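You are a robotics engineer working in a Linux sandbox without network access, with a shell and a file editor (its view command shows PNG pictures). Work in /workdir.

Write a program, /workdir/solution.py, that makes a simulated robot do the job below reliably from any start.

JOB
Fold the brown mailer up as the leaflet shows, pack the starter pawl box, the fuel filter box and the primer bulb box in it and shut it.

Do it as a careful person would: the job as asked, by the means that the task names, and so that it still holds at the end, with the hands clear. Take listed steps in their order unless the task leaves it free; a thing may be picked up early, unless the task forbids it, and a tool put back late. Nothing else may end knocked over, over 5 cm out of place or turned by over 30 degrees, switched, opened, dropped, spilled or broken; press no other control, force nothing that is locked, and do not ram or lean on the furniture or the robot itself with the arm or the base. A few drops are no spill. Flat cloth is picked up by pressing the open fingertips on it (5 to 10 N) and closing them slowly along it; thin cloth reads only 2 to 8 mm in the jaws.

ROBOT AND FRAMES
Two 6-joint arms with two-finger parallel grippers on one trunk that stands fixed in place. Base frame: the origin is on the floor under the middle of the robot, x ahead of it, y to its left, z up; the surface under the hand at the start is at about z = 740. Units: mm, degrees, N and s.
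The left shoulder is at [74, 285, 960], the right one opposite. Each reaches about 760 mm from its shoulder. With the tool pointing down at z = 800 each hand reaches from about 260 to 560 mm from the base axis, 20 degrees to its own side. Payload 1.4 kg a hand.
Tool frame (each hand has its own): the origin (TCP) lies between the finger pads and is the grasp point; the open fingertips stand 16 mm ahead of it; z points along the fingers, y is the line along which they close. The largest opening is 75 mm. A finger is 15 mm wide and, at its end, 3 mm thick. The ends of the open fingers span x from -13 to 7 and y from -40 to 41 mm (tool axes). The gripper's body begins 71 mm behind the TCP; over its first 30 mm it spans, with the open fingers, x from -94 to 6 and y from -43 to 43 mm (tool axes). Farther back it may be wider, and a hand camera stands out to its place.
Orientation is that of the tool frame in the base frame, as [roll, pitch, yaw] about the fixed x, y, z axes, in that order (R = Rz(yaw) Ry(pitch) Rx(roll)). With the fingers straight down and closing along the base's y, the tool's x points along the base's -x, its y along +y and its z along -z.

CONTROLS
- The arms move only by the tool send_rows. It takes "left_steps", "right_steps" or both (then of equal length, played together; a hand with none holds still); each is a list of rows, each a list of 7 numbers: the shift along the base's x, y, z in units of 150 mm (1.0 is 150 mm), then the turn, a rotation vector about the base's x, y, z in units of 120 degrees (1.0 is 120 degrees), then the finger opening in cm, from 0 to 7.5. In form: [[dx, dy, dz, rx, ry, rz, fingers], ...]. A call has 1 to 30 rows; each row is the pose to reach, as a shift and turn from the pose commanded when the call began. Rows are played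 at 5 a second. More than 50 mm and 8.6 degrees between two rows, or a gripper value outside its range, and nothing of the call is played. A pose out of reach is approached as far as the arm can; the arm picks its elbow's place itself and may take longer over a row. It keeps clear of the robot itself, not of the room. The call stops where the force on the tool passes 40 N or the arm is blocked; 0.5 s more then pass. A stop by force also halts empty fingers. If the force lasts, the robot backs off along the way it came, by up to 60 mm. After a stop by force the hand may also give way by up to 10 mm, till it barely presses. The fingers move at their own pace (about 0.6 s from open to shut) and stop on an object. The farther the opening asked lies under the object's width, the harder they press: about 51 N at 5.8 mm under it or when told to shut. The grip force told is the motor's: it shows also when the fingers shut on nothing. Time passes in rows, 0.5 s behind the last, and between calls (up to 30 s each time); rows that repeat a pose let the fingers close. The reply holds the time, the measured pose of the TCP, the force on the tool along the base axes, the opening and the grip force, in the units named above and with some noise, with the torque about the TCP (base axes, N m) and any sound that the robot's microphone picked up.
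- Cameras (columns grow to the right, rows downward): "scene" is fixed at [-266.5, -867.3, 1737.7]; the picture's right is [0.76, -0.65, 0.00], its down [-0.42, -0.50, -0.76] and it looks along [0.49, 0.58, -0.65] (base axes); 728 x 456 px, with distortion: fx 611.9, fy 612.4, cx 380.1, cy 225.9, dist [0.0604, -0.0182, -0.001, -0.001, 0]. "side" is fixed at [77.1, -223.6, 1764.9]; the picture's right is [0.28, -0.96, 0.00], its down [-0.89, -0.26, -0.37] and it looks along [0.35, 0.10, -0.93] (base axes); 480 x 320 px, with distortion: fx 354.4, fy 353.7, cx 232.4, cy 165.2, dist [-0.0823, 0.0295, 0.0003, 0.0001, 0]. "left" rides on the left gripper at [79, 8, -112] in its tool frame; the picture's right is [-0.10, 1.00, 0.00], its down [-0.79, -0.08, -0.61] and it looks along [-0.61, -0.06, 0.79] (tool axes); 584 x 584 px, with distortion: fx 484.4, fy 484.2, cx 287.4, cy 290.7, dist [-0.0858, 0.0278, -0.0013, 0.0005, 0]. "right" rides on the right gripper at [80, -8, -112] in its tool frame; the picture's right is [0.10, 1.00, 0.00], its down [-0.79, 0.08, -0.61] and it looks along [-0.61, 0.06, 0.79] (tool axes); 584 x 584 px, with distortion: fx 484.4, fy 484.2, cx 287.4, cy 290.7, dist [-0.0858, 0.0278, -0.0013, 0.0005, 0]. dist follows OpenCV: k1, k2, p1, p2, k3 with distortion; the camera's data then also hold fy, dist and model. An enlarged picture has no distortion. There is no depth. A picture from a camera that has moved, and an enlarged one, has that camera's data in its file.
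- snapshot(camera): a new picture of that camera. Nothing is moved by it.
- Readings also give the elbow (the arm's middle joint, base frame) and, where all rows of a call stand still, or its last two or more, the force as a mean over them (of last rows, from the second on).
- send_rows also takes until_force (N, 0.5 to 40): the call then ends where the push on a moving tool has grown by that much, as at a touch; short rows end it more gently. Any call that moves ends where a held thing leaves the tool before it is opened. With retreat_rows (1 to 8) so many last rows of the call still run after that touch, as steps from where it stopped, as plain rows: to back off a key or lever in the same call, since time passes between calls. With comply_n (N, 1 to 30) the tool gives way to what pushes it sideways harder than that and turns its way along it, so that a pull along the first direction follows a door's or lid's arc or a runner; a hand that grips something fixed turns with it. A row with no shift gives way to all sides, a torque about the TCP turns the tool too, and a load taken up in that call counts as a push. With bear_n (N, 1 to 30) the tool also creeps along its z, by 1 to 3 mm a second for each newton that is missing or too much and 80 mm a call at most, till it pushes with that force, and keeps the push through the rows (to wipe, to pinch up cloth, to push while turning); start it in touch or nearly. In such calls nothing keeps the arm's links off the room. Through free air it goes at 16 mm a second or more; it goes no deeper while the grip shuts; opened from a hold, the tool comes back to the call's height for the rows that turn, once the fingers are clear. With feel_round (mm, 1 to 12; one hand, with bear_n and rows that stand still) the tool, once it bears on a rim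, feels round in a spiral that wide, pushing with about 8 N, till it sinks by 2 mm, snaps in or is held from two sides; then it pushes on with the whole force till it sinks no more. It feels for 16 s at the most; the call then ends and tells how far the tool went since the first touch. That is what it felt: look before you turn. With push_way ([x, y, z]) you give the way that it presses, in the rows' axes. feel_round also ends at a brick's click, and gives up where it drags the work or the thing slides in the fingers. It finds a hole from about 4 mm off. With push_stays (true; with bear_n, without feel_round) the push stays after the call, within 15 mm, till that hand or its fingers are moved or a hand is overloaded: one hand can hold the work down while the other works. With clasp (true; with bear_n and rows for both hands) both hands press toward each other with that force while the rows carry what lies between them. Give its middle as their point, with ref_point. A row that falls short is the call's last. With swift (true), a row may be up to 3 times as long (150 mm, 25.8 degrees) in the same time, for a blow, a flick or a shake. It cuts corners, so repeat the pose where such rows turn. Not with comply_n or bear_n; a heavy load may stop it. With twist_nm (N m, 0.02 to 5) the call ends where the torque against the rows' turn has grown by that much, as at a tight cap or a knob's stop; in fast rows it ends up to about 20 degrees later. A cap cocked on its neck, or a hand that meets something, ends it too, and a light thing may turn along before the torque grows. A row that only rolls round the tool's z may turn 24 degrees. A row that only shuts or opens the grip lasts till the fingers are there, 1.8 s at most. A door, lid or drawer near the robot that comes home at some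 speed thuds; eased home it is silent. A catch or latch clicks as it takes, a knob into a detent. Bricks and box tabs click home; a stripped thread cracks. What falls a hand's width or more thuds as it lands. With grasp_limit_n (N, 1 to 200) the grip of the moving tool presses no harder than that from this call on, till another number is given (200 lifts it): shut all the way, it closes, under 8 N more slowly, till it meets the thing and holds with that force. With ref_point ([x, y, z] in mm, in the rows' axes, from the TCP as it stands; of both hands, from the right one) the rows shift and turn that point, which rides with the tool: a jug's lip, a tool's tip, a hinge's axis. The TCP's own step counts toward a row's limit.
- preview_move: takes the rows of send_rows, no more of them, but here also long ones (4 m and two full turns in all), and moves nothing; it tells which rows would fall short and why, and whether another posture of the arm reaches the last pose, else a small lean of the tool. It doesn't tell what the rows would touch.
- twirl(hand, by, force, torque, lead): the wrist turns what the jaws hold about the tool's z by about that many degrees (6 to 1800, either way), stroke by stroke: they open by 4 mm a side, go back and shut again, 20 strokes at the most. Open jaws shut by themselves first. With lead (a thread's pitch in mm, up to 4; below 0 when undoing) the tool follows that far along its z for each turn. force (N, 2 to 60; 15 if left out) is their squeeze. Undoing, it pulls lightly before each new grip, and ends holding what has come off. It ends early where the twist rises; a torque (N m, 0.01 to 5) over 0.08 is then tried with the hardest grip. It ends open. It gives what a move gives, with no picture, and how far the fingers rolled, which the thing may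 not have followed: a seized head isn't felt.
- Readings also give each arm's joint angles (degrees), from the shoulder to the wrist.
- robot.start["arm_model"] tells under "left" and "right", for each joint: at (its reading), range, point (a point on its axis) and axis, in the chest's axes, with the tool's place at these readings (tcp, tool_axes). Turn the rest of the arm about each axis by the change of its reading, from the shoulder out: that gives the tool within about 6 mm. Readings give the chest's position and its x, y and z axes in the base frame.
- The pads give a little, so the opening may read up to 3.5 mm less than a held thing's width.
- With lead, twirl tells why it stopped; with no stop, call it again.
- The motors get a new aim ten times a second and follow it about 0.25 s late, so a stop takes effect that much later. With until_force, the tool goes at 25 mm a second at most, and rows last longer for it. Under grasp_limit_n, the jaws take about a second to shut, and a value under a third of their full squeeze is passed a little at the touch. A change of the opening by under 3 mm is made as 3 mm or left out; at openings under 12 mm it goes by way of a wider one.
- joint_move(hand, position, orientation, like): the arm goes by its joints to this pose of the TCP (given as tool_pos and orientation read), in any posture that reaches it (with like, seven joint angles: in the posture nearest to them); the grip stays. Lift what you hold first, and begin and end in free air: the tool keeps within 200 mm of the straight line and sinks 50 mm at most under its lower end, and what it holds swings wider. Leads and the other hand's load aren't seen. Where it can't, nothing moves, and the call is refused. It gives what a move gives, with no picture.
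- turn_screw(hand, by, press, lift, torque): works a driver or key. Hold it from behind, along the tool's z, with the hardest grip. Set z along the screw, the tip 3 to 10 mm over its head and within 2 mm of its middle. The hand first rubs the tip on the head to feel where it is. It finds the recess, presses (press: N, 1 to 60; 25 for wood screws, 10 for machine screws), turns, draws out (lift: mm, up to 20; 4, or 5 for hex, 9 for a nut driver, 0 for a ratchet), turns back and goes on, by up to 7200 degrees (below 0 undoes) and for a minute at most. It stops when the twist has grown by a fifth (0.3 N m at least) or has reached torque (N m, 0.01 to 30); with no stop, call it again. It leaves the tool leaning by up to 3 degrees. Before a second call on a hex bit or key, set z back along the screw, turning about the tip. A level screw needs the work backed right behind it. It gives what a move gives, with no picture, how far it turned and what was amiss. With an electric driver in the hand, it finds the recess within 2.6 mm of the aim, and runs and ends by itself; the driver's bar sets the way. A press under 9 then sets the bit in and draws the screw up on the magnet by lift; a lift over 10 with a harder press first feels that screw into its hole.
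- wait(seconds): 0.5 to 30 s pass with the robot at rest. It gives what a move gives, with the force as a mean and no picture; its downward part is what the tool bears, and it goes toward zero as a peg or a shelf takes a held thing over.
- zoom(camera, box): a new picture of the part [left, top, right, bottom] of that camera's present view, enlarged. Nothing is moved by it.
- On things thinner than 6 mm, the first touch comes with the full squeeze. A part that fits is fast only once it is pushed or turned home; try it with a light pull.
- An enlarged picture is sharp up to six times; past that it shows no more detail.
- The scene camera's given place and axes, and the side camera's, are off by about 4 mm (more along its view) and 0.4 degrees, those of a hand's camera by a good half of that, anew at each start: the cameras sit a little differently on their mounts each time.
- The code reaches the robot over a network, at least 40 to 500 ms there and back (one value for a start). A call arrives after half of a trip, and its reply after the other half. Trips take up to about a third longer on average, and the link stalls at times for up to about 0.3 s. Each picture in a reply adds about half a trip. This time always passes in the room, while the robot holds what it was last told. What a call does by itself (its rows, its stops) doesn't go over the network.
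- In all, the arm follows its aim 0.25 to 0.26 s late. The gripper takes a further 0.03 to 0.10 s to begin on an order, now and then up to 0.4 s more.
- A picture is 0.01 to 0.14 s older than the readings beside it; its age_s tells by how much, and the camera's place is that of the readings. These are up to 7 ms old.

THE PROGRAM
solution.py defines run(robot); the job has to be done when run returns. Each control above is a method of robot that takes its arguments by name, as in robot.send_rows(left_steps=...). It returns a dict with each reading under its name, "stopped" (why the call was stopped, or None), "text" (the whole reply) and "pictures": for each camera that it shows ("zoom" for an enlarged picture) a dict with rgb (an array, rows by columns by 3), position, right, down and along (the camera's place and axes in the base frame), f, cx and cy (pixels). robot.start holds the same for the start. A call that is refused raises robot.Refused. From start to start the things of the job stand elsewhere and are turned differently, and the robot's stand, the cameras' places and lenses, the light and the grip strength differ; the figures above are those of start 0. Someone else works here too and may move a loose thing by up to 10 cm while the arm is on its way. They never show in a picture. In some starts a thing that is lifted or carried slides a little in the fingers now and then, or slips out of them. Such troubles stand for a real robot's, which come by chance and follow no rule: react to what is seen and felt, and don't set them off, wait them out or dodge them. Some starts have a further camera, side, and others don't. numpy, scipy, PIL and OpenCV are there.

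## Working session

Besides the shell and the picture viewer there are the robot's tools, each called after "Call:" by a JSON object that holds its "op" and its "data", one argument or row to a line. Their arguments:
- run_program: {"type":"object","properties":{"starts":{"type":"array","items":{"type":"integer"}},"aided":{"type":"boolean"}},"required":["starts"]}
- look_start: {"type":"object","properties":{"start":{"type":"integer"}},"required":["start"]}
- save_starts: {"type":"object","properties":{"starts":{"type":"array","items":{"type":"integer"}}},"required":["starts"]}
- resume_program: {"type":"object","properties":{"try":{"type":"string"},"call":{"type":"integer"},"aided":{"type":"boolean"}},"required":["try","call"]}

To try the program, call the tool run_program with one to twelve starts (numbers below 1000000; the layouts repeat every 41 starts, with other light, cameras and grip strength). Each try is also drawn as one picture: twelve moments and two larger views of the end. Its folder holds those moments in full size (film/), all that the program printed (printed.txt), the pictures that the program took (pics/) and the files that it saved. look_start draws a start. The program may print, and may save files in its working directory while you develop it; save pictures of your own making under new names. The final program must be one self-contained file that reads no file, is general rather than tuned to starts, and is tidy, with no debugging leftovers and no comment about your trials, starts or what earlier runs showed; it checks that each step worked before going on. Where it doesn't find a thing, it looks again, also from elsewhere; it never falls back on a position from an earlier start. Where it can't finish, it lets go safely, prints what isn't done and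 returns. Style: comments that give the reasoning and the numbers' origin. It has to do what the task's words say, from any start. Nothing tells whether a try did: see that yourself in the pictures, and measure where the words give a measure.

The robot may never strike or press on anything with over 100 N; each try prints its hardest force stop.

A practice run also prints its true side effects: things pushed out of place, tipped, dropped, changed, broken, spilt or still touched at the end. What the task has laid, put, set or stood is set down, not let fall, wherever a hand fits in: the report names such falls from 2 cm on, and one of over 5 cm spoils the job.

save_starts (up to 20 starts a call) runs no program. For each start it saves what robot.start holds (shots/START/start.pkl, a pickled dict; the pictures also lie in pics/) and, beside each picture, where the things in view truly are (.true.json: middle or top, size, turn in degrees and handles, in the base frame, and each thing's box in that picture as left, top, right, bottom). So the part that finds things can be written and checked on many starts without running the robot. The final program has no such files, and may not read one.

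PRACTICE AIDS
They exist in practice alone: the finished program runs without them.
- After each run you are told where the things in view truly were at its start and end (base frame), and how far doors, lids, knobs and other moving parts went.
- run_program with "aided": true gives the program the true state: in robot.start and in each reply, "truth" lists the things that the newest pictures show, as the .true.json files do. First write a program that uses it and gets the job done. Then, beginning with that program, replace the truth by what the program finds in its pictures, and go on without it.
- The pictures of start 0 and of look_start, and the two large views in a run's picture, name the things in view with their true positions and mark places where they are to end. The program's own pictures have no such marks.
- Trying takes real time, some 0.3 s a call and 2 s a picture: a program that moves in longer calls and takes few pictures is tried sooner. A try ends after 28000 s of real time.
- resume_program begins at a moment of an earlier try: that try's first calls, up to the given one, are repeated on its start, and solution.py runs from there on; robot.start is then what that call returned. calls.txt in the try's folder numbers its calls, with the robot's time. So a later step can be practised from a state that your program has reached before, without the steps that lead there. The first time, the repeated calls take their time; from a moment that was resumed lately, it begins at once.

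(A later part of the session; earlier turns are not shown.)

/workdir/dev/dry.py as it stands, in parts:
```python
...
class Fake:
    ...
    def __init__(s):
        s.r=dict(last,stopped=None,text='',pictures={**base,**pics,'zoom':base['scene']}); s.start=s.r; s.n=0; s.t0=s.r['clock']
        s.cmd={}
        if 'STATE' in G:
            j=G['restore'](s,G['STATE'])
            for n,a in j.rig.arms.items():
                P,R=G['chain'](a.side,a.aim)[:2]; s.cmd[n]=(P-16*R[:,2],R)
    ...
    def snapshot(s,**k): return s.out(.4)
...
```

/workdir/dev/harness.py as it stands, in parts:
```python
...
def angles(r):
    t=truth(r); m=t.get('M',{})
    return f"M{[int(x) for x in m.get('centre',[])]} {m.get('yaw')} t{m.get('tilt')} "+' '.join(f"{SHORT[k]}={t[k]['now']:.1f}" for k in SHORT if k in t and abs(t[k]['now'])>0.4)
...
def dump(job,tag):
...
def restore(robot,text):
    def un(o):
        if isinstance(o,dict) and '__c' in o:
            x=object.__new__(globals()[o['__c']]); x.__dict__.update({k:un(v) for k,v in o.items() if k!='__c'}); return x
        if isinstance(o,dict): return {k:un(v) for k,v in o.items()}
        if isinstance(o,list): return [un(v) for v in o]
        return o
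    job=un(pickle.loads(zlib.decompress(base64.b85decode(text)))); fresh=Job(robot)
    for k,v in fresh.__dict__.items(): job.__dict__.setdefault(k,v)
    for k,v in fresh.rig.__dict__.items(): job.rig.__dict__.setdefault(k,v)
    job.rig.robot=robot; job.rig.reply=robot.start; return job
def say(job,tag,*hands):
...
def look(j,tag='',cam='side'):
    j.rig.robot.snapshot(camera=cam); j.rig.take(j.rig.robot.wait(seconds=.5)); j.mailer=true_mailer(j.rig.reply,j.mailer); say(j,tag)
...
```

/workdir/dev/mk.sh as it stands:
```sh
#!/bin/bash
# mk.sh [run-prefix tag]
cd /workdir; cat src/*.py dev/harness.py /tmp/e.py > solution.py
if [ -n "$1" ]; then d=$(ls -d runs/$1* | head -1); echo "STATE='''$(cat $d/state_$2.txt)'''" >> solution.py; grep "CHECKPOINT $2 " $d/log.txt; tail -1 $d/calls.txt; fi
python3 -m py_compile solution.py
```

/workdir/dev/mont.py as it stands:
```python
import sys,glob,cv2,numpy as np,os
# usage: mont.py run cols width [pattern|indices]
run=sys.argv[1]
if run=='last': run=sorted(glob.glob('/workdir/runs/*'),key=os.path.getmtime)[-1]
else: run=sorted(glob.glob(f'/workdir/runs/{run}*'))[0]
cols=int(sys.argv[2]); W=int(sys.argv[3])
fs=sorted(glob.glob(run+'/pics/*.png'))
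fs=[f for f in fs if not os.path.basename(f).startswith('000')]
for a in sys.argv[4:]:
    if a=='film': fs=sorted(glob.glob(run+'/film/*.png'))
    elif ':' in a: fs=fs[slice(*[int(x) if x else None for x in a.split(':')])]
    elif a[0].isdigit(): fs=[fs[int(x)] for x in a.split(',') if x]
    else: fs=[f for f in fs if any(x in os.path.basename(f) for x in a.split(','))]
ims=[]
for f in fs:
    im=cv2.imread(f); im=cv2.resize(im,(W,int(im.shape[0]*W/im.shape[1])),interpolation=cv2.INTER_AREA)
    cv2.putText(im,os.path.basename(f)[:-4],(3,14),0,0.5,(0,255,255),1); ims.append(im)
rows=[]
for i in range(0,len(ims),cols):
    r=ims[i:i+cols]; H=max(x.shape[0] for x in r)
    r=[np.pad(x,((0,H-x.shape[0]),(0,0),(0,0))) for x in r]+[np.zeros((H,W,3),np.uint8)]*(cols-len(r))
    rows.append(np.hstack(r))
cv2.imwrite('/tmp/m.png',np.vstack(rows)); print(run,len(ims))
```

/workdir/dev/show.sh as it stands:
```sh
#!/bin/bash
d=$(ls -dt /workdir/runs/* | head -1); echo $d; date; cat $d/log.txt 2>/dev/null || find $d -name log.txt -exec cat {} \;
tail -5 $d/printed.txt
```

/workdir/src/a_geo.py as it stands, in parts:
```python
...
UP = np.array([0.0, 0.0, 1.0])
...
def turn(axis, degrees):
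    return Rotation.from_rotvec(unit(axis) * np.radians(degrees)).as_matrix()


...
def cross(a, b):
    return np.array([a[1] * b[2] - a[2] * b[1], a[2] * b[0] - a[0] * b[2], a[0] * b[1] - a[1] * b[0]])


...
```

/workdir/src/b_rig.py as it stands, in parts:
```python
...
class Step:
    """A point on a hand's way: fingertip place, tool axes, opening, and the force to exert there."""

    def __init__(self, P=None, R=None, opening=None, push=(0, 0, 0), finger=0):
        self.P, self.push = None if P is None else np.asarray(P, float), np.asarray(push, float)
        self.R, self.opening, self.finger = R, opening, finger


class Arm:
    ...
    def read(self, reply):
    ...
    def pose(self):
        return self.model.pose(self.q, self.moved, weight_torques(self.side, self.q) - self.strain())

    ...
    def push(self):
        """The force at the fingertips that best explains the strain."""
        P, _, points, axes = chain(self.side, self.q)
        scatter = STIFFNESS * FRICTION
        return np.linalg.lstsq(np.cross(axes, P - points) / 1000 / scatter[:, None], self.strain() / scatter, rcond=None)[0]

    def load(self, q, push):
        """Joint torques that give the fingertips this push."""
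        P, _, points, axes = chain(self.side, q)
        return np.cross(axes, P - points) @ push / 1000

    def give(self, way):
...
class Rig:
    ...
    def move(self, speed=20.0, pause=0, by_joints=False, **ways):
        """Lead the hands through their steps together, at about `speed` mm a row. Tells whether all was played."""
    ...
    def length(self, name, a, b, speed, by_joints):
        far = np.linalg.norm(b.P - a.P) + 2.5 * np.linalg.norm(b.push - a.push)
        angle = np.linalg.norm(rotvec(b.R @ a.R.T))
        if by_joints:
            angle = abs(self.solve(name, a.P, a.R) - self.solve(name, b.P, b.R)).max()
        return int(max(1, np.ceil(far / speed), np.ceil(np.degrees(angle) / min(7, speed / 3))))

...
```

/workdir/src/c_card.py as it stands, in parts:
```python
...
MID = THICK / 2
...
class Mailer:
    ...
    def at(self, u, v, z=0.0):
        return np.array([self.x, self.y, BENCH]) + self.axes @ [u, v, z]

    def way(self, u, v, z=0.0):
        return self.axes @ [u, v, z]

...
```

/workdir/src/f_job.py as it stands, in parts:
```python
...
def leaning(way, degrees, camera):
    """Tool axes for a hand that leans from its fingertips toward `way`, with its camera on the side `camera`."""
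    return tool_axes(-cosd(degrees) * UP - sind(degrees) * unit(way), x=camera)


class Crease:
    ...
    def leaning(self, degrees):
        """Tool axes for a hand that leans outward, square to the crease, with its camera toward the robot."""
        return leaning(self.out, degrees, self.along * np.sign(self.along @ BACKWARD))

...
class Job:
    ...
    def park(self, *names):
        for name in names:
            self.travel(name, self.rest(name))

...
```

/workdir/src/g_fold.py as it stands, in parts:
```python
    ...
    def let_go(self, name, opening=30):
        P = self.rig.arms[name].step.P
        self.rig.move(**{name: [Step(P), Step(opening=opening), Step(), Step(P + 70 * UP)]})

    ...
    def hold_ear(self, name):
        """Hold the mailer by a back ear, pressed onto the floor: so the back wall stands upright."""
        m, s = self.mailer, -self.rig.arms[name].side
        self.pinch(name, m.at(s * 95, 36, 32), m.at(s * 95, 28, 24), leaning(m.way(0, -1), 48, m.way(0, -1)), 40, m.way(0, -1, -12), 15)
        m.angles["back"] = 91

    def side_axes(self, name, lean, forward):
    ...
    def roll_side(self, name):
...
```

```bash
cd /workdir && dev/show.sh | sed 's/ RT=0.9//; s/ RI=0.9//; s/ RT=1.0//; s/ RI=1.0//; s/ Rw=1.1//; s/, 741\]/]/; s/ t0//' ; python3 dev/mont.py last 2 500 right,left -2:
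```

```text
/workdir/runs/052_start2
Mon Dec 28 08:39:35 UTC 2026
travel right 0.0 1 [125.9  40.6]
pinched r [ 65.1 -61.5  29.3] miss [ 0.1 -1.  -2.7] F[-0.1 -0.  -0. ] o2 M[400, 2] -91.0 F=89.9 B=70.6 L=-3.1 RFe=-7.5 RBe=-0.6 LBe=-0.6
holding r [ 64.2 -59.5  29.7] miss [-0.8 -3.  -2.3] F[ 0.5 -0.4 -8. ] o2 M[402, 3, 742] -90.0 F=90.4 B=70.7 L=-3.1 RFe=-7.5 RBe=-0.6 LBe=-0.6
travel left 0.0 1 [124.4  -0.8]
start l [-133.5   89.6   19.2] miss [1.4 0.7 1.9] F[ 0.2  0.2 -0.2] o0 M[402, 3] -90.0 F=90.5 B=70.7 RFe=-7.5 RBe=-0.6 LBe=-0.6
backearL -13 l [-130.9   75.1    9. ] miss [-1.4 -2.1 -4.8] F[ 0.2  0.3 -0. ] o0 M[402, 3] -90.0 F=90.5 B=70.7 RFe=-7.5 RBe=-0.6 LBe=2.5
backearL 21 l [-132.2   53.2   13.8] miss [ 1.5 -8.1 -3.5] F[-0.  -0.1  0.1] o0 M[401, 4, 742] -90.0 F=90.8 B=79.1 RFe=-7.5 RBe=-0.6 LBe=19.1
backearL 49 l [-127.4   35.1   20.4] miss [  3.3 -10.   -0.5] F[ 2.1  0.  -1. ] o0 M[400, 4, 742] -89.0 F=90.9 B=79.1 RFe=-7.5 RBe=-0.6 LBe=45.4
backearL 70 l [-116.7   24.3   24.4] miss [ 4.1 -7.5  0.7] F[ 1.7  0.2 -1. ] o0 M[400, 4, 742] -89.0 F=90.9 B=79.1 RFe=-7.5 RBe=-0.6 LBe=67.2
backearL 90 l [-102.9   20.4   26.6] miss [ 3.3 -3.3  1. ] F[ 1.2  0.5 -0.6] o0 M[400, 4, 742] -89.0 F=90.9 B=78.5 RFe=-7.5 RBe=-0.6 LBe=88.0
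backearL 111 l [-88.2  21.8  26.5] miss [ 1.2 -0.6  0.7] F[ 1.5  0.8 -0.7] o0 M[400, 4] -89.0 F=90.9 B=74.7 RFe=-7.5 RBe=-0.6 LBe=109.3
backearL 137 l [-73.4  30.   26.3] miss [0.3 1.8 1.7] F[0.3 0.6 0.5] o0 M[400, 4] -89.0 F=90.8 B=71.2 L=-3.1 RFe=-7.5 LBe=132.4
backearL 164 l [-63.8  44.1  25.9] miss [-1.1  5.2  3.6] F[ 0.7  0.8 -0.7] o0 M[400, 4] -90.0 F=90.8 B=62.4 L=-3.1 RFe=-7.5 RBe=-0.6 LBe=153.3
done l [-170.2  -19.6  110.3] miss [-0.2  0.4  0.3] F[-0.1 -0.1  0.1] o0 M[400, 4, 742] -90.0 F=90.8 B=62.4 RFe=-7.5 RBe=-0.6 LBe=78.6
travel left 0.0 1 [73.7 36.9]
start l [-136.9  -86.4   35.5] miss [-2.  -0.4  0.5] F[ 1.9 -0.1 -1.9] o0 M[400, 4] -90.0 F=90.8 B=62.4 RFe=-7.5 RBe=-0.6 LBe=78.6
frontearL -10 l [-135.1  -71.8   31.5] miss [-5.6  2.2  2.5] F[ 4.3  0.3 -4.2] o0 M[400, 4] -90.0 F=90.9 B=62.4 RFe=-7.5 RBe=-0.6 LBe=78.6
frontearL 17 l [-132.9  -53.5   30.4] miss [0.8 4.2 1.4] F[-0.1  0.7 -0.2] o0 M[401, 4] -90.0 F=90.9 B=62.4 RFe=-7.5 RBe=-0.6 LBe=78.6
frontearL 49 l [-128.4  -30.3   32.3] miss [ 2.2 11.   3.3] F[ 0.5  1.  -0.1] o0 M[401, 3] -90.0 F=90.9 B=62.4 RFe=-7.5 RBe=-0.6 LBe=78.6
frontearL 68 l [-117.3  -22.1   32.4] miss [3.5 5.5 3.4] F[ 1.   0.4 -0.6] o0 M[401, 3, 742] -90.0 F=90.9 B=62.4 RFe=-7.5 RBe=-0.6 LBe=78.6
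frontearL 90 l [-103.1  -19.7   32.2] miss [ 3.1 -0.3  3.2] F[ 1.4  0.4 -0.8] o0 M[401, 3] -90.0 F=90.8 B=62.4 RFe=-7.5 RBe=-0.6 LBe=78.6
frontearL 114 l [-88.2 -21.5  30.1] miss [ 1.2 -3.4  1.1] F[ 1.7 -0.1 -1.4] o0 M[401, 3, 742] -90.0 F=90.8 B=62.4 RFe=-7.5 RBe=-0.6 LBe=78.6
frontearL 141 l [-73.2 -28.6  28.2] miss [ 0.5 -4.6 -0.8] F[ 1.6 -0.2 -1.4] o0 M[401, 3, 742] -90.0 F=90.8 B=62.4 RFe=-7.4 RBe=-0.6 LBe=78.6
frontearL 170 l [-62.4 -42.6  28.2] miss [ 0.2 -7.7 -0.8] F[ 1.3 -0.2 -1.2] o0 M[401, 3, 742] -90.0 F=90.8 B=62.4 RFe=-7.4 RBe=-0.6 LBe=78.6
done l [-170.1  -21.7  108.4] miss [-0.1 -1.7 -1.6] F[-0.3  0.   0.5] o0 M[401, 3, 742] -90.0 F=90.8 B=62.4 RFe=-7.4 RBe=-0.6 LBe=78.6
travel left 0.0 1 [ 64.4 124.4]
travel right 0.0 1 [ 51.9 122.4]
travel left 0.0 1 [124.4  38.4]
pinched l [-64.6 -61.5  29.6] miss [ 0.4 -1.  -2.4] F[0. 0. 0.] o2 M[399, 3, 742] -90.0 F=90.4 B=62.8 L=-3.2 RFe=-7.4 RBe=-0.6 LBe=78.6
holding l [-65.7 -59.5  29.5] miss [-0.7 -3.  -2.5] F[ 0.  -0.3 -8.6] o2 M[399, 4, 742] -90.0 F=90.9 B=62.8 L=-3.2 RFe=-7.4 RBe=-0.6 LBe=78.6
travel right 0.0 1 [122.4  -1. ]
start r [134.5  89.   19.5] miss [-0.4  0.1  2.2] F[-0.1  0.  -0.2] o0 M[399, 4, 742] -90.0 F=91.1 B=62.8 RBe=-0.6 LBe=78.6
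backearR -11 r [131.   74.   10.8] miss [ 1.4 -3.2 -3.1] F[-0.7  0.7 -0.2] o0 M[399, 4, 742] -90.0 F=91.1 B=62.8 RFe=-7.4 RBe=0.9 LBe=78.6
backearR 23 r [132.3  52.2  14.3] miss [-1.4 -9.  -3. ] F[ 0.  -0.1  0.2] o0 M[399, 4, 742] -91.0 F=91.2 B=78.4 RFe=-7.4 RBe=15.2 LBe=78.6
backearR 52 r [126.   33.4  19.9] miss [ -4.7 -11.7  -1. ] F[-1.3 -0.  -0.6] o0 M[398, 3] -91.0 F=91.3 B=79.1 RFe=-7.4 RBe=40.8 LBe=78.6
backearR 70 r [116.2  24.5  23.9] miss [-4.7 -7.3  0.1] F[-1.6  0.1 -1. ] o0 M[398, 3, 742] -91.0 F=91.3 B=79.1 RFe=-7.4 RBe=60.1 LBe=78.6
backearR 90 r [103.2  20.5  26.1] miss [-3.  -3.2  0.6] F[-1.5  0.5 -0.8] o0 M[398, 3, 742] -91.0 F=91.3 B=79.1 RFe=-7.4 RBe=81.2 LBe=78.6
backearR 112 r [88.2 22.2 25.9] miss [-1.2 -0.3  0. ] F[-1.7  0.9 -0.8] o0 M[398, 3, 742] -91.0 F=91.3 B=75.3 RFe=-7.4 RBe=104.4 LBe=78.6
backearR 137 r [73.4 29.6 25.2] miss [-0.2  1.3  0.7] F[-0.4  0.6  0.3] o0 M[398, 3] -91.0 F=91.3 B=71.2 RFe=-7.4 RBe=130.0 LBe=78.6
backearR 162 r [64.2 42.4 23.9] miss [1.5 3.6 1.6] F[-0.5  0.7 -0.4] o0 M[398, 3] -91.0 F=91.3 B=61.3 L=-3.2 RFe=-7.4 RBe=152.3 LBe=78.6
done r [169.5 -19.  110.6] miss [-0.5  1.   0.6] F[ 0.3 -0.4  0. ] o0 M[398, 3, 742] -91.0 F=91.3 B=61.3 RFe=-7.4 RBe=78.1 LBe=78.6
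travel right 0.0 1 [73.6 36.9]
start r [136.2 -87.1  36. ] miss [ 1.3 -1.1  1. ] F[-1.4  0.2 -1.5] o0 M[398, 4, 742] -91.0 F=91.3 B=61.3 RFe=-7.6 RBe=78.1 LBe=78.6
frontearR -12 r [134.9 -72.9  30.9] miss [5.4 1.2 1.9] F[-4.1 -0.1 -4.5] o0 M[399, 4, 742] -91.0 F=91.4 B=61.4 RFe=10.6 RBe=78.1 LBe=78.6
frontearR 18 r [134.1 -52.3  28.4] miss [ 0.4  5.5 -0.6] F[0.7 0.7 1. ] o0 M[399, 4, 742] -91.0 F=91.4 B=61.4 RFe=28.2 RBe=78.0 LBe=78.6
frontearR 49 r [128.4 -30.4  31.5] miss [-2.2 10.8  2.5] F[0.2 0.6 0.6] o0 M[399, 4, 742] -90.0 F=91.4 B=61.4 RFe=47.8 RBe=78.0 LBe=78.6
frontearR 69 r [118.4 -18.8  32.4] miss [-2.5  8.8  3.4] F[-1.   0.  -0.5] o0 M[399, 4, 742] -90.0 F=91.4 B=61.4 RFe=61.5 RBe=78.0 LBe=78.6
frontearR 91 r [102.3 -19.8  31.3] miss [-3.9 -0.4  2.3] F[-0.6  0.  -0.5] o0 M[399, 4, 742] -90.0 F=91.3 B=61.4 RFe=79.3 RBe=78.0 LBe=78.6
frontearR 114 r [ 87.9 -21.1  30.3] miss [-1.5 -3.   1.3] F[-1.6  0.1 -1.2] o0 M[399, 4, 742] -90.0 F=91.3 B=61.4 RFe=99.8 RBe=78.0 LBe=78.6
frontearR 144 r [ 73.2 -30.7  26.2] miss [-0.5 -6.8 -2.8] F[-1.  -0.1 -0.8] o0 M[399, 4, 742] -90.0 F=91.3 B=61.4 RFe=130.7 RBe=78.0 LBe=78.6
frontearR 171 r [ 62.5 -43.1  26.3] miss [-0.1 -8.2 -2.7] F[-0.9 -0.1 -0.8] o0 M[399, 4, 742] -90.0 F=91.3 B=61.4 RFe=160.4 RBe=78.0 LBe=78.6
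done r [168.7 -21.6 109.3] miss [-1.3 -1.6 -0.7] F[ 1.  -0.1  1. ] o0 M[399, 4, 742] -90.0 F=91.3 B=61.4 RFe=82.7 RBe=78.0 LBe=78.6
CHECKPOINT ears clock 458.1 calls 57
travel right 0.0 2 [64.6  6.1]
edge r [190.   -2.3   3.9] miss [-3.8 -2.3  1.5] F[-4.7  0.1 -4. ] o71 M[399, 4, 742] -90.0 F=91.4 B=61.4 RFe=82.7 RBe=78.0 LBe=78.5
scoop 5 r [189.2  -1.2  12.2] miss [-4.2 -1.2 -2.1] F[-4.4 -0.2  1.4] o71 M[399, 4, 742] -90.0 F=91.3 B=61.4 RO=3.1 RT=1.7 RI=1.4 RFe=82.7 RBe=78.0 LBe=78.5
scoop 10 r [185.6   0.1  28.9] miss [-5.6  0.1  1. ] F[-4.4 -0.4  1.6] o71 M[399, 5, 742] -90.0 F=91.3 B=61.4 RO=4.1 RT=7.0 RI=6.6 RFe=82.7 RBe=78.0 LBe=78.5
scoop 15 r [178.1  -0.3  48.8] miss [-9.7 -0.3  3.6] F[-2.9  0.2  1.8] o71 M[399, 5] -90.0 F=91.2 B=61.4 RO=9.8 RT=10.5 RI=9.9 RFe=82.7 RBe=78.0 LBe=78.5
scoop 20 r [174.2  -0.2  66.3] miss [-7.  -0.2  5.1] F[-1.2  0.1  1.6] o70 M[400, 5] -90.0 F=91.2 B=61.4 RO=14.1 RT=11.7 RI=10.8 RFe=82.8 RBe=78.0 LBe=78.5
scoop 26 r [170.6  -1.1  77.5] miss [-3.  -1.1  2.6] F[-0.3  0.3  1.9] o70 M[400, 6] -90.0 F=91.0 B=61.4 RO=17.5 RT=12.0 RI=10.7 RFe=83.1 RBe=78.0 LBe=78.5
up r [ 85.3  -1.  132.9] miss [-1.5 -1.   0.3] F[-1.4  0.4 -0.6] o70 M[400, 6, 742] -90.0 F=91.0 B=61.4 RO=78.2 RT=7.1 RI=6.2 RFe=88.9 RBe=83.1 LBe=78.5
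back r [205.7  -1.8 122.9] miss [-1.1 -1.8  0.5] F[ 0.6 -0.2  0.4] o70 M[400, 6, 742] -90.0 F=91.1 B=61.4 RO=35.9 RT=1.3 RI=1.4 RBe=78.1 LBe=78.5
CHECKPOINT raised clock 481.7 calls 71
travel left 0.0 1 [39.7 28.1]
pinched l [-96.3  35.   31.4] miss [-1.3 -1.  -0.6] F[ 0.   0.1 -0. ] o2 M[400, 3, 742] -90.0 F=84.3 B=61.4 L=-3.2 RO=35.3 RT=1.3 RI=1.3 RFe=82.7 RBe=78.0
holding l [-94.6  18.   12.6] miss [  0.4 -10.  -11.4] F[-1.4 -2.4 -7.6] o2 M[401, 2] -89.0 F=84.2 B=92.4 L=-2.9 RO=29.8 RT=1.2 RI=1.3 RFe=82.6 RBe=87.7
travel right -0.0 1 [36.9 26.3]
up r [108.1 -20.1 106.6] miss [-2.2  3.9  8.3] F[-2.1  0.8 -1.8] o30 M[406, 15] -86.0 B=92.4 RO=71.1 RT=17.2 RI=16.5 RFe=86.3 LFe=87.6 LBe=88.2 Rw=-1.1
roll 110 r [ 95.  -26.9  99.2] miss [-2.5 -2.9  2.1] F[-2.3  0.6 -1.9] o40 M[406, 15] -86.0 B=92.4 RO=79.7 RT=18.3 RI=17.6 RFe=87.8 LFe=87.5 LBe=88.2 Rw=-3.2
roll 130 r [ 79.1 -28.1  91. ] miss [-3.4 -4.1  1.8] F[-2.7  1.3 -3. ] o40 M[406, 15] -86.0 B=92.4 RO=82.8 RT=25.2 RI=24.6 RFe=88.3 RBe=89.3 LFe=87.5 LBe=88.1 Rw=-4.5
roll 150 r [ 74.3 -27.9  75.1] miss [-5.6 -3.9  4.6] F[-2.   1.8 -4.3] o57 M[406, 15] -86.0 B=92.4 RO=84.8 RT=33.0 RI=32.0 RFe=88.6 RBe=89.4 LFe=87.5 LBe=88.1 Rw=-4.8
roll 180 r [ 71.3 -28.2  54.5] miss [-5.  -4.2  2.5] F[-0.1  1.  -5.2] o57 M[406, 15] -86.0 F=84.3 B=92.0 RO=84.5 RT=35.1 RI=66.3 RFe=88.6 RBe=89.3 LFe=86.8 LBe=87.9
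roll 205 r [ 79.4 -27.8  41.8] miss [ 1.6 -3.8 -1.3] F[ 1.3  0.1 -2.6] o49 M[406, 15] -86.0 F=84.4 B=91.7 RO=84.7 RT=31.4 RI=101.8 RFe=88.6 RBe=89.3 LFe=86.8 LBe=87.9
roll 230 r [ 77.5 -24.8  39.9] miss [-5.2 -0.8  5.7] F[ 2.6  0.3 -1.8] o37 M[407, 13] -86.0 F=84.7 B=91.6 RO=87.1 RT=23.1 RI=117.8 RFe=89.0 RBe=89.4 LFe=86.7 LBe=87.1
roll 255 r [ 82.5 -23.2  32.4] miss [-7.9  0.8  4.1] F[ 2.7 -0.   0.9] o21 M[407, 12] -85.0 F=84.9 B=91.5 RO=90.4 RT=30.0 RI=131.3 RFe=89.8 RBe=89.9 LFe=86.7 LBe=86.3
pinched r [ 86.3 -23.8  32.5] miss [-8.5  0.2  4.5] F[ 0.1  0.9 -2.2] o11 M[407, 12] -85.0 F=85.1 B=91.5 RO=90.5 RT=48.0 RI=126.8 RFe=90.0 RBe=90.2 LFe=86.6 LBe=86.4
released r [ 85.9 -23.9  32.3] miss [-8.9  0.1  4.3] F[ 0.4  0.8 -1.6] o30 M[407, 12] -85.0 F=85.0 B=91.5 RO=89.4 RT=40.6 RI=119.3 RFe=89.4 RBe=89.5 LFe=86.6 LBe=86.4
travel right -1.7 2 [ 20.7 122.4]
travel left 0.0 2 [ 16.  124.4]
end M[408, 8, 742] -86.0 RO=50.0 RT=22.4 RI=72.1 RFe=82.7 LFe=86.6 LBe=78.8 Rw=-1.5
CHECKPOINT sideR clock 530.4 calls 94
/workdir/runs/052_start2 2
```

View /tmp/m.png

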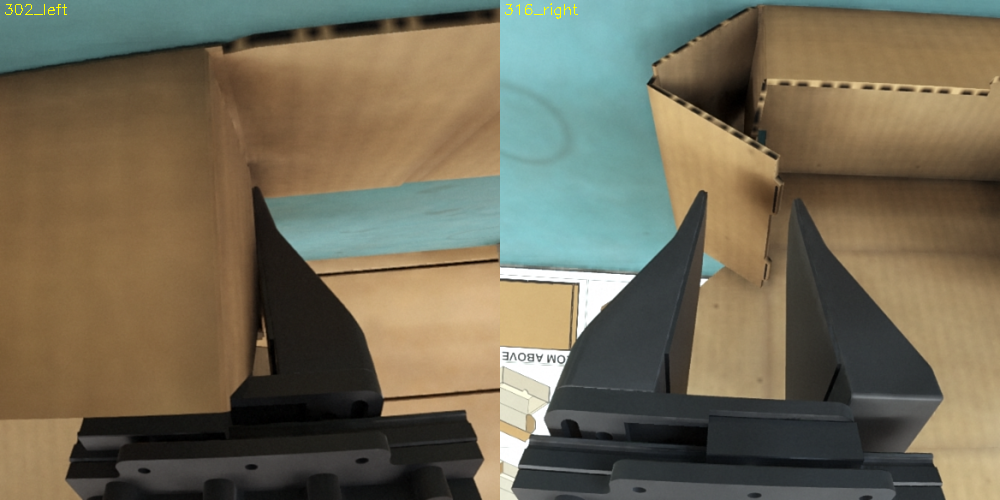

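```bash
cd /workdir && python3 - <<'EOF'
s=open('src/b_rig.py').read()
s=s.replace('''    def __init__(self, P=None, R=None, opening=None, push=(0, 0, 0), finger=0):
        self.P, self.push = None if P is None else np.asarray(P, float), np.asarray(push, float)
''','''    def __init__(self, P=None, R=None, opening=None, push=(0, 0, 0), finger=0, lever=(0, 0, 0)):
        self.P = None if P is None else np.asarray(P, float)
        self.push = np.r_[push, cross(lever, push)] if len(push) == 3 else push
''')
s=s.replace('''        return np.cross(axes, P - points) @ push / 1000
''','''        return np.c_[np.cross(axes, P - points), axes][:, :len(push)] @ push / 1000
''')
s=s.replace("far = np.linalg.norm(b.P - a.P) + 2.5 * np.linalg.norm(b.push - a.push)","far = np.linalg.norm(b.P - a.P) + 2.5 * np.linalg.norm(b.push[:3] - a.push[:3])")
open('src/b_rig.py','w').write(s)
s=open('src/g_fold.py').read()
s=s.replace('''        m.angles["back"] = 91
''','''        rig, pivot, back = self.rig, m.at(s * 95, 56.5, MID), turn(m.way(1, 0), -5)
        P, R = rig.arms[name].pose()
        rig.move(**{name: Step(P, R, push=-5 * UP)}, grasp_limit_n=200, pause=2)
        self.note('squeezed', name)
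        P, R = rig.arms[name].pose()
        P = pivot + back @ (P - pivot)
        rig.move(**{name: Step(P, back @ R, push=-15 * UP, lever=pivot - P)}, speed=12)
        self.note('eased', name)
        m.angles["back"] = 87
''')
open('src/g_fold.py','w').write(s)
s=open('dev/harness.py').read()
s=s.replace("    job.rig.robot=robot; job.rig.reply=robot.start; return job","    for a in job.rig.arms.values(): a.step.push=np.r_[a.step.push,0,0,0][:6]\n    job.rig.robot=robot; job.rig.reply=robot.start; return job")
open('dev/harness.py','w').write(s)
EOF
cat > dev/show.sh <<'EOF'
#!/bin/bash
d=$(ls -dt /workdir/runs/* | head -1); echo $d; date; cat $d/log.txt 2>/dev/null | sed -E 's/ (RT|RI|Rw|Lw|LT|LI|RO|LO|T|L|LBe|RBe)=-?[01]\.[0-9]//g; s/, 74[12]\]/]/; s/ t0//; s/\[ +/[/g; s/  +/ /g' | grep -v "${1:-zzzz}"
tail -5 $d/printed.txt
EOF
cat > /tmp/e.py <<'EOF'
def experiment(robot,j,g,m):
    j.hold_ear('left'); robot.snapshot(camera='left')
    j.roll_side('right'); robot.snapshot(camera='right')
    j.park('right'); j.let_go('left'); j.park('left'); look(j,'end')
    dump(j,'sideR')
EOF
dev/mk.sh 052 raised; python3 dev/dry.py 052; grep -n "" runs/052*/calls.txt | sed -n 248,253p
```

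```text
CHECKPOINT raised clock 481.7 calls 71
273 530.4 s wait
travel left 0.0 1 [39.7 28.1]
NEAR BODY left -43.39023906104157
travel right -0.0 1 [36.9 26.3]
travel right 0.0 1 [ 34.6 122.4]
NEAR BODY left -16.02274191153194
travel left 0.0 1 [  1.3 124.4]
end M[408, 8, 742] -86.0 t0 RO=50.0 RT=22.4 RI=72.1 RFe=82.7 LFe=86.6 LBe=78.8 Rw=-1.5
CHECKPOINT sideR clock 575.6000000000001 calls 26

calls 26 time 45
248:248 479.0 s send_rows
249:249 481.7 s send_rows
250:250 482.1 s snapshot
251:251 488.1 s send_rows
252:252 489.6 s send_rows
253:253 493.8 s send_rows
```

Call:
{"op": "resume_program", "data": {
  "try": "052_start2",
  "call": 250,
  "aided": true
}}

```text
start 2: the program ran to its end; ended at 500 s after 7 calls; force stops 0; side effects: order left front ear is still touched; order left back ear is still touched; picture: runs/053_start2/film.png
truly, at the start (base frame, mm): brown mailer middle [376.0, -56.0, 741.0], turned 164.0 degrees; starter pawl box middle [261.0, 216.0, 751.0], turned 105.0 degrees; brown mailer inside top [375.0, -60.0, 743.0], turned 164.0 degrees; fuel filter box middle [390.0, 234.0, 752.0], turned -103.0 degrees; primer bulb box middle [212.0, -384.0, 750.0], turned -133.0 degrees; brown mailer right front ear middle [285.0, 60.0, 741.0], turned to -0.0 degrees (shut 90.0, open 0.0); brown mailer back wall middle [352.0, -141.0, 741.0], turned to -0.0 degrees (shut 90.0, open 0.0); brown mailer lid middle [328.0, -224.0, 741.0], turned to -0.0 degrees (shut 90.0, open 0.0); brown mailer right back ear middle [237.0, -106.0, 741.0], turned to 0.0 degrees (shut 90.0, open 0.0); brown mailer right lid wing middle [222.0, -194.0, 741.0], turned to 0.0 degrees (shut 90.0, open 0.0); brown mailer front wall middle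 [400.0, 28.0, 741.0], turned to 0.0 degrees (shut 90.0, open 0.0); brown mailer right outer wall middle [251.0, -20.0, 741.0], turned to -0.0 degrees (shut 90.0, open 0.0); brown mailer tuck flap middle [305.0, -303.0, 741.0], turned to -0.0 degrees (shut 90.0, open 0.0); brown mailer right wall top middle [217.0, -11.0, 741.0], turned to 0.0 degrees (shut 90.0, open 0.0); brown mailer right inner wall middle [185.0, -1.0, 741.0], turned to 0.0 degrees (shut 90.0, open 0.0); brown mailer left lid wing middle [434.0, -255.0, 741.0], turned to 0.0 degrees (shut 90.0, open 0.0)
truly, at the end (base frame, mm): brown mailer middle [413.0, -2.0, 743.0], turned -84.0 degrees; starter pawl box middle [308.0, 466.0, 751.0], turned 105.0 degrees; brown mailer inside top [417.0, -1.0, 744.0], turned -84.0 degrees; fuel filter box middle [418.0, 472.0, 752.0], turned -103.0 degrees; primer bulb box middle [212.0, -384.0, 750.0], turned -133.0 degrees; brown mailer left back ear middle [435.0, 99.0, 775.0], turned to 83.6 degrees (shut 90.0, open 0.0); brown mailer left outer wall middle [399.0, 128.0, 743.0], turned to 0.7 degrees (shut 90.0, open 0.0); brown mailer left front ear middle [366.0, 93.0, 775.0], turned to 80.5 degrees (shut 90.0, open 0.0); brown mailer left wall top middle [395.0, 162.0, 744.0], turned to 0.2 degrees (shut 90.0, open 0.0); brown mailer right inner wall middle [433.0, -187.0, 792.0], turned to 1.3 degrees (shut 90.0, open 0.0); brown mailer left inner wall middle [391.0, 196.0, 744.0], turned to 0.2 degrees (shut 90.0, open 0.0); brown mailer left lid wing middle [463.0, 115.0, 862.0], turned to -0.0 degrees (shut 90.0, open 0.0); brown mailer back wall middle [470.0, 5.0, 776.0], turned to 87.0 degrees (shut 90.0, open 0.0); brown mailer right wall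 top middle [430.0, -158.0, 774.0], turned to 1.2 degrees (shut 90.0, open 0.0); brown mailer front wall middle [353.0, -8.0, 772.0], turned to 83.7 degrees (shut 90.0, open 0.0); brown mailer right lid wing middle [487.0, -104.0, 862.0], turned to 1.1 degrees (shut 90.0, open 0.0)
truly, parts that move: brown mailer right front ear turns from 90 (shut) to 0 (open) degrees: -0 at the start, -7.6 to 160.4 on the way, 82.6 at the end; brown mailer back wall turns from 90 (shut) to 0 (open) degrees: -0 at the start, -0 to 92.4 on the way, 87 at the end; brown mailer lid turns from 90 (shut) to 0 (open) degrees: -0 at the start, -3.2 to -0 on the way, -2.9 at the end; brown mailer right back ear turns from 90 (shut) to 0 (open) degrees: 0 at the start, -0.6 to 152.3 on the way, 78 at the end; brown mailer right lid wing turns from 90 (shut) to 0 (open) degrees: 0 at the start, 0 to 1.1 on the way, 1.1 at the end; brown mailer front wall turns from 90 (shut) to 0 (open) degrees: 0 at the start, 0 to 91.4 on the way, 83.7 at the end; brown mailer right outer wall turns from 90 (shut) to 0 (open) degrees: -0 at the start, -0 to 78.2 on the way, 29.2 at the end; brown mailer tuck flap turns from 90 (shut) to 0 (open) degrees: -0 at the start, -1.4 to -0 on the way, -1.4 at the end
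```

```bash
cd /workdir && dev/show.sh; python3 dev/mont.py last 2 500 right,side -2:
```

```text
/workdir/runs/053_start2
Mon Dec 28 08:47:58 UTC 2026
travel left 0.0 1 [39.7 28.1]
pinched l [-96.8 34.5 31. ] miss [-1.8 -1.5 -1. ] F[0. 0.1 -0.1] o2 M[400, 3] -90.0 F=84.3 B=61.4 L=-3.2 RO=35.3 RBe=78.0
holding l [-94.8 16.4 11.5] miss [0.2 -11.6 -12.5] F[-1.6 -2.3 -7.1] o2 M[401, 2] -88.0 F=84.2 B=92.4 L=-2.9 RO=29.9 RFe=82.6
squeezed l [-95.4 15.5 10.9] miss [-0.6 -0.9 -0.6] F[-0. -0. -5.3] o2 M[401, 2] -88.0 F=84.2 B=92.4 L=-2.9 RO=29.9 RFe=82.6
ution.py", line 366, in play
 self.lost_track(HANDS if self.reply["stopped"] else fine)
 ~~~~~~~~~~~~~~~^^^^^^^^^^^^^^^^^^^^^^^^^^^^^^^^^^^^^^^^^^
 File "solution.py", line 1142, in _lost
 def _lost(self,names): raise Trouble('STOP '+str(self.reply['stopped'])+str([l for l in self.reply['text'].split('\n') if 'reach' in l]))
 ^^^^^^^^^^^^^^^^^^^^^^^^^^^^^^^^^^^^^^^^^^^^^^^^^^^^^^^^^^^^^^^^^^^^^^^^^^^^^^^^^^^^^^^^^^^^^^^^^^^^^^^^^^^^^^^^^^
<run_path>.Trouble: STOP stopped in row 3 (left hand): the arm was blocked; the commanded pose is now the measured one[]

clock: 500.1
left_tool_pos: [412.1, 94.2, 772.1]
left_orientation: [-177.1, 41.6, -179.2]
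left_ft_force: [0.2, -1.5, 1.0]
left_wrist_torque: [0.04, -0.01, 0.02]
left_opening: 2.0
left_grip_force: 58.1
left_joint angles: [35.8, 29.2, 0.0, 129.3, -15.4, 110.8, 28.5]
left_elbow: [181.1, 213.1, 1190.1]
right_tool_pos: [400.2, -217.1, 867.2]
right_orientation: [129.6, 0.7, -179.7]
right_ft_force: [-0.4
/workdir/runs/053_start2 1
```

View /tmp/m.png

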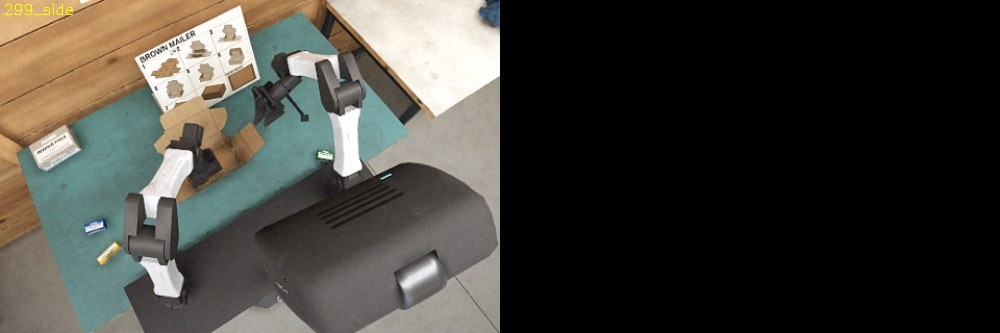

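```bash
cd /workdir && python3 - <<'EOF'
s=open('src/g_fold.py').read()
s=s.replace("m.at(s * 95, 36, 32), m.at(s * 95, 28, 24), leaning(m.way(0, -1), 48, m.way(0, -1)), 40, m.way(0, -1, -12), 15)","m.at(s * 95, 46, 47), m.at(s * 95, 28, 38), leaning(m.way(0, -1), 48, m.way(0, -1)), 40, m.way(0, -1, -7), 15)")
s=s.replace("push=-15 * UP, lever=pivot - P","push=-8 * UP, lever=pivot - P")
open('src/g_fold.py','w').write(s)
EOF
dev/mk.sh 052 raised
```

```text
CHECKPOINT raised clock 481.7 calls 71
273 530.4 s wait
```

Call:
{"op": "resume_program", "data": {
  "try": "052_start2",
  "call": 250,
  "aided": true
}}

```text
start 2: the program ran to its end; ended at 533 s after 26 calls; force stops 0; side effects: none; picture: runs/054_start2/film.png
truly, at the start (base frame, mm): brown mailer middle [376.0, -56.0, 741.0], turned 164.0 degrees; starter pawl box middle [261.0, 216.0, 751.0], turned 105.0 degrees; brown mailer inside top [375.0, -60.0, 743.0], turned 164.0 degrees; fuel filter box middle [390.0, 234.0, 752.0], turned -103.0 degrees; primer bulb box middle [212.0, -384.0, 750.0], turned -133.0 degrees; brown mailer right front ear middle [285.0, 60.0, 741.0], turned to -0.0 degrees (shut 90.0, open 0.0); brown mailer back wall middle [352.0, -141.0, 741.0], turned to -0.0 degrees (shut 90.0, open 0.0); brown mailer lid middle [328.0, -224.0, 741.0], turned to -0.0 degrees (shut 90.0, open 0.0); brown mailer right back ear middle [237.0, -106.0, 741.0], turned to 0.0 degrees (shut 90.0, open 0.0); brown mailer right lid wing middle [222.0, -194.0, 741.0], turned to 0.0 degrees (shut 90.0, open 0.0); brown mailer front wall middle [400.0, 28.0, 741.0], turned to 0.0 degrees (shut 90.0, open 0.0); brown mailer right outer wall middle [251.0, -20.0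, 741.0], turned to -0.0 degrees (shut 90.0, open 0.0); brown mailer tuck flap middle [305.0, -303.0, 741.0], turned to -0.0 degrees (shut 90.0, open 0.0); brown mailer right wall top middle [217.0, -11.0, 741.0], turned to 0.0 degrees (shut 90.0, open 0.0); brown mailer right inner wall middle [185.0, -1.0, 741.0], turned to 0.0 degrees (shut 90.0, open 0.0); brown mailer left lid wing middle [434.0, -255.0, 741.0], turned to 0.0 degrees (shut 90.0, open 0.0)
truly, at the end (base frame, mm): brown mailer middle [391.0, 13.0, 741.0], turned -92.0 degrees; starter pawl box middle [308.0, 466.0, 751.0], turned 105.0 degrees; brown mailer inside top [395.0, 13.0, 743.0], turned -92.0 degrees; fuel filter box middle [418.0, 472.0, 752.0], turned -103.0 degrees; primer bulb box middle [212.0, -384.0, 750.0], turned -133.0 degrees; brown mailer left inner wall middle [397.0, 212.0, 742.0], turned to 0.2 degrees (shut 90.0, open 0.0); brown mailer left wall top middle [396.0, 178.0, 742.0], turned to 0.2 degrees (shut 90.0, open 0.0); brown mailer right inner wall middle [387.0, -110.0, 831.0], turned to 17.8 degrees (shut 90.0, open 0.0); brown mailer right wall top middle [387.0, -120.0, 798.0], turned to 32.5 degrees (shut 90.0, open 0.0); brown mailer left front ear middle [349.0, 111.0, 779.0], turned to 86.5 degrees (shut 90.0, open 0.0); brown mailer left outer wall middle [395.0, 143.0, 742.0], turned to 0.4 degrees (shut 90.0, open 0.0); brown mailer right front ear middle [342.0, -84.0, 779.0], turned to 82.6 degrees (shut 90.0, open 0.0); brown mailer right outer wall middle [387.0, -103.0, 768.0], turned to 57.1 degrees (shut 90.0, open 0.0); brown mailer left back ear middle [442.0, 111.0, 779.0], turned to 78.7 degrees (shut 90.0, open 0.0); brown mailer left lid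 wing middle [506.0, 120.0, 846.0], turned to -0.0 degrees (shut 90.0, open 0.0); brown mailer right back ear middle [436.0, -89.0, 779.0], turned to 78.0 degrees (shut 90.0, open 0.0)
truly, parts that move: brown mailer right front ear turns from 90 (shut) to 0 (open) degrees: -0 at the start, -0 to 145.1 on the way, 82.6 at the end; brown mailer back wall turns from 90 (shut) to 0 (open) degrees: -0 at the start, -0 to 68 on the way, 63.3 at the end; brown mailer lid turns from 90 (shut) to 0 (open) degrees: -0 at the start, -3.2 to -0 on the way, -3.1 at the end; brown mailer right back ear turns from 90 (shut) to 0 (open) degrees: 0 at the start, 0 to 121 on the way, 78 at the end; brown mailer right lid wing turns from 90 (shut) to 0 (open) degrees: 0 at the start, 0 to 1.1 on the way, 1.1 at the end; brown mailer front wall turns from 90 (shut) to 0 (open) degrees: 0 at the start, 0 to 84.4 on the way, 67.3 at the end; brown mailer right outer wall turns from 90 (shut) to 0 (open) degrees: -0 at the start, -0 to 101.6 on the way, 57.1 at the end; brown mailer tuck flap turns from 90 (shut) to 0 (open) degrees: -0 at the start, -1.3 to -0 on the way, -1.3 at the end
```

```bash
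cd /workdir && dev/show.sh; python3 dev/mont.py last 2 500 right,side -2:
```

```text
/workdir/runs/054_start2
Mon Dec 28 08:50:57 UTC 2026
travel left 0.0 1 [39.7 31.8]
pinched l [-96.2 45.2 47.2] miss [-1.2 -0.8 0.2] F[0. 0.2 -0.3] o2 M[400, 3] -90.0 F=84.3 B=61.5 L=-3.2 LFe=86.7 LBe=90.1
holding l [-92.2 37.3 46.5] miss [2.8 9.3 8.5] F[-0.4 -3.2 -5.2] o3 M[399, 0] -88.0 F=84.3 B=66.8 L=-3.2 LFe=86.7 LBe=89.0
squeezed l [-94.2 34.8 45.3] miss [-2. -2.5 -1.2] F[-0.5 -1.3 -1.7] o2 M[399, 0] -88.0 F=84.3 B=68.0 L=-3.2 LFe=86.7 LBe=88.5
eased l [-94.1 39.2 46.9] miss [0.1 0.4 -0.1] F[-0.3 -2.4 -5.1] o2 M[398, 0, 745] -88.0 t3 F=84.3 B=66.1 L=-3.2 LFe=86.7 LBe=88.6
travel right -0.0 1 [36.9 26.3]
up r [109.5 -25.9 99. ] miss [-0.9 -1.9 0.6] F[-1.6 0.9 -0.8] o30 M[394, 2, 748] -90.0 t4 B=66.9 RO=88.0 RT=3.7 RI=2.7 RFe=89.1 RBe=88.6 LFe=86.7 LBe=91.1
roll 110 r [95.1 -28.6 97.2] miss [-2.5 -4.6 0.1] F[-1.9 0.5 -1.5] o40 M[387, 7, 747] -94.0 t3 B=62.8 RO=90.4 RT=7.5 RI=6.0 LO=3.1 RFe=90.1 RBe=90.6 LFe=86.7 LBe=95.7
roll 130 r [84. -29.1 87.5] miss [1.5 -5.1 -1.6] F[-4.9 1.7 -4.2] o40 M[378, 15, 752] -100.0 t6 B=63.2 RO=92.6 RT=10.7 RI=6.9 LO=5.9 RFe=110.5 RBe=95.3 LFe=86.6 LBe=102.5
roll 150 r [83. -27. 69.6] miss [3.1 -3. -0.9] F[-5.2 2.1 -6.1] o57 M[379, 22, 746] -100.0 t2 B=62.7 RO=94.4 RT=20.5 RI=9.9 LO=2.4 RFe=135.1 RBe=99.6 LFe=86.6 LBe=100.7
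roll 180 r [79.8 -21.9 57.6] miss [3.5 2.1 5.6] F[-5.6 3.1 -12.1] o57 M[381, 23] -98.0 B=62.4 RO=94.7 RT=63.6 RI=11.6 RFe=138.4 RBe=107.3 LFe=86.6 LBe=98.2
roll 205 r [69.6 -18.6 64.1] miss [-8.1 5.4 21. ] F[-2.4 4.6 -14.9] o49 M[381, 23, 743] -98.0 t2 B=64.1 RO=100.9 RT=59.9 RI=15.8 RFe=145.1 RBe=119.5 LFe=86.6 LBe=98.2
roll 230 r [65.4 -16.7 67. ] miss [-17.3 7.3 32.8] F[0.2 5.4 -15.6] o37 M[381, 23] -97.0 t1 B=63.7 RO=101.5 RT=54.0 RI=38.0 RFe=136.0 RBe=119.5 LFe=86.6 LBe=97.9
roll 255 r [61.2 -14.1 67.6] miss [-29.2 9.9 39.3] F[1.2 6.4 -15.8] o23 M[383, 21] -96.0 B=63.2 RO=100.8 RT=54.3 RI=37.3 RFe=128.8 RBe=118.1 LFe=86.6 LBe=97.1
pinched r [60.9 -7.7 70.7] miss [-33.9 16.3 42.7] F[-0.7 5.9 -14.8] o0 M[385, 19] -95.0 B=63.2 RO=101.6 RT=57.9 RI=18.0 RFe=129.5 RBe=121.0 LFe=86.5 LBe=96.1
released r [56.3 -1.4 73.5] miss [-38.5 22.6 45.5] F[-0.1 5.2 -13.8] o30 M[388, 16] -93.0 B=63.2 RO=96.6 RT=61.0 RI=17.0 RFe=114.3 RBe=111.4 LFe=86.5 LBe=94.7
travel right 0.0 1 [34.6 122.4]
travel left -1.9 2 [16.4 124.4]
end M[391, 13] -92.0 RO=57.1 RT=32.5 RI=17.8 RFe=82.6 RBe=78.0 LFe=86.5 LBe=78.7
CHECKPOINT sideR clock 533.2 calls 26
/workdir/runs/054_start2 2
```

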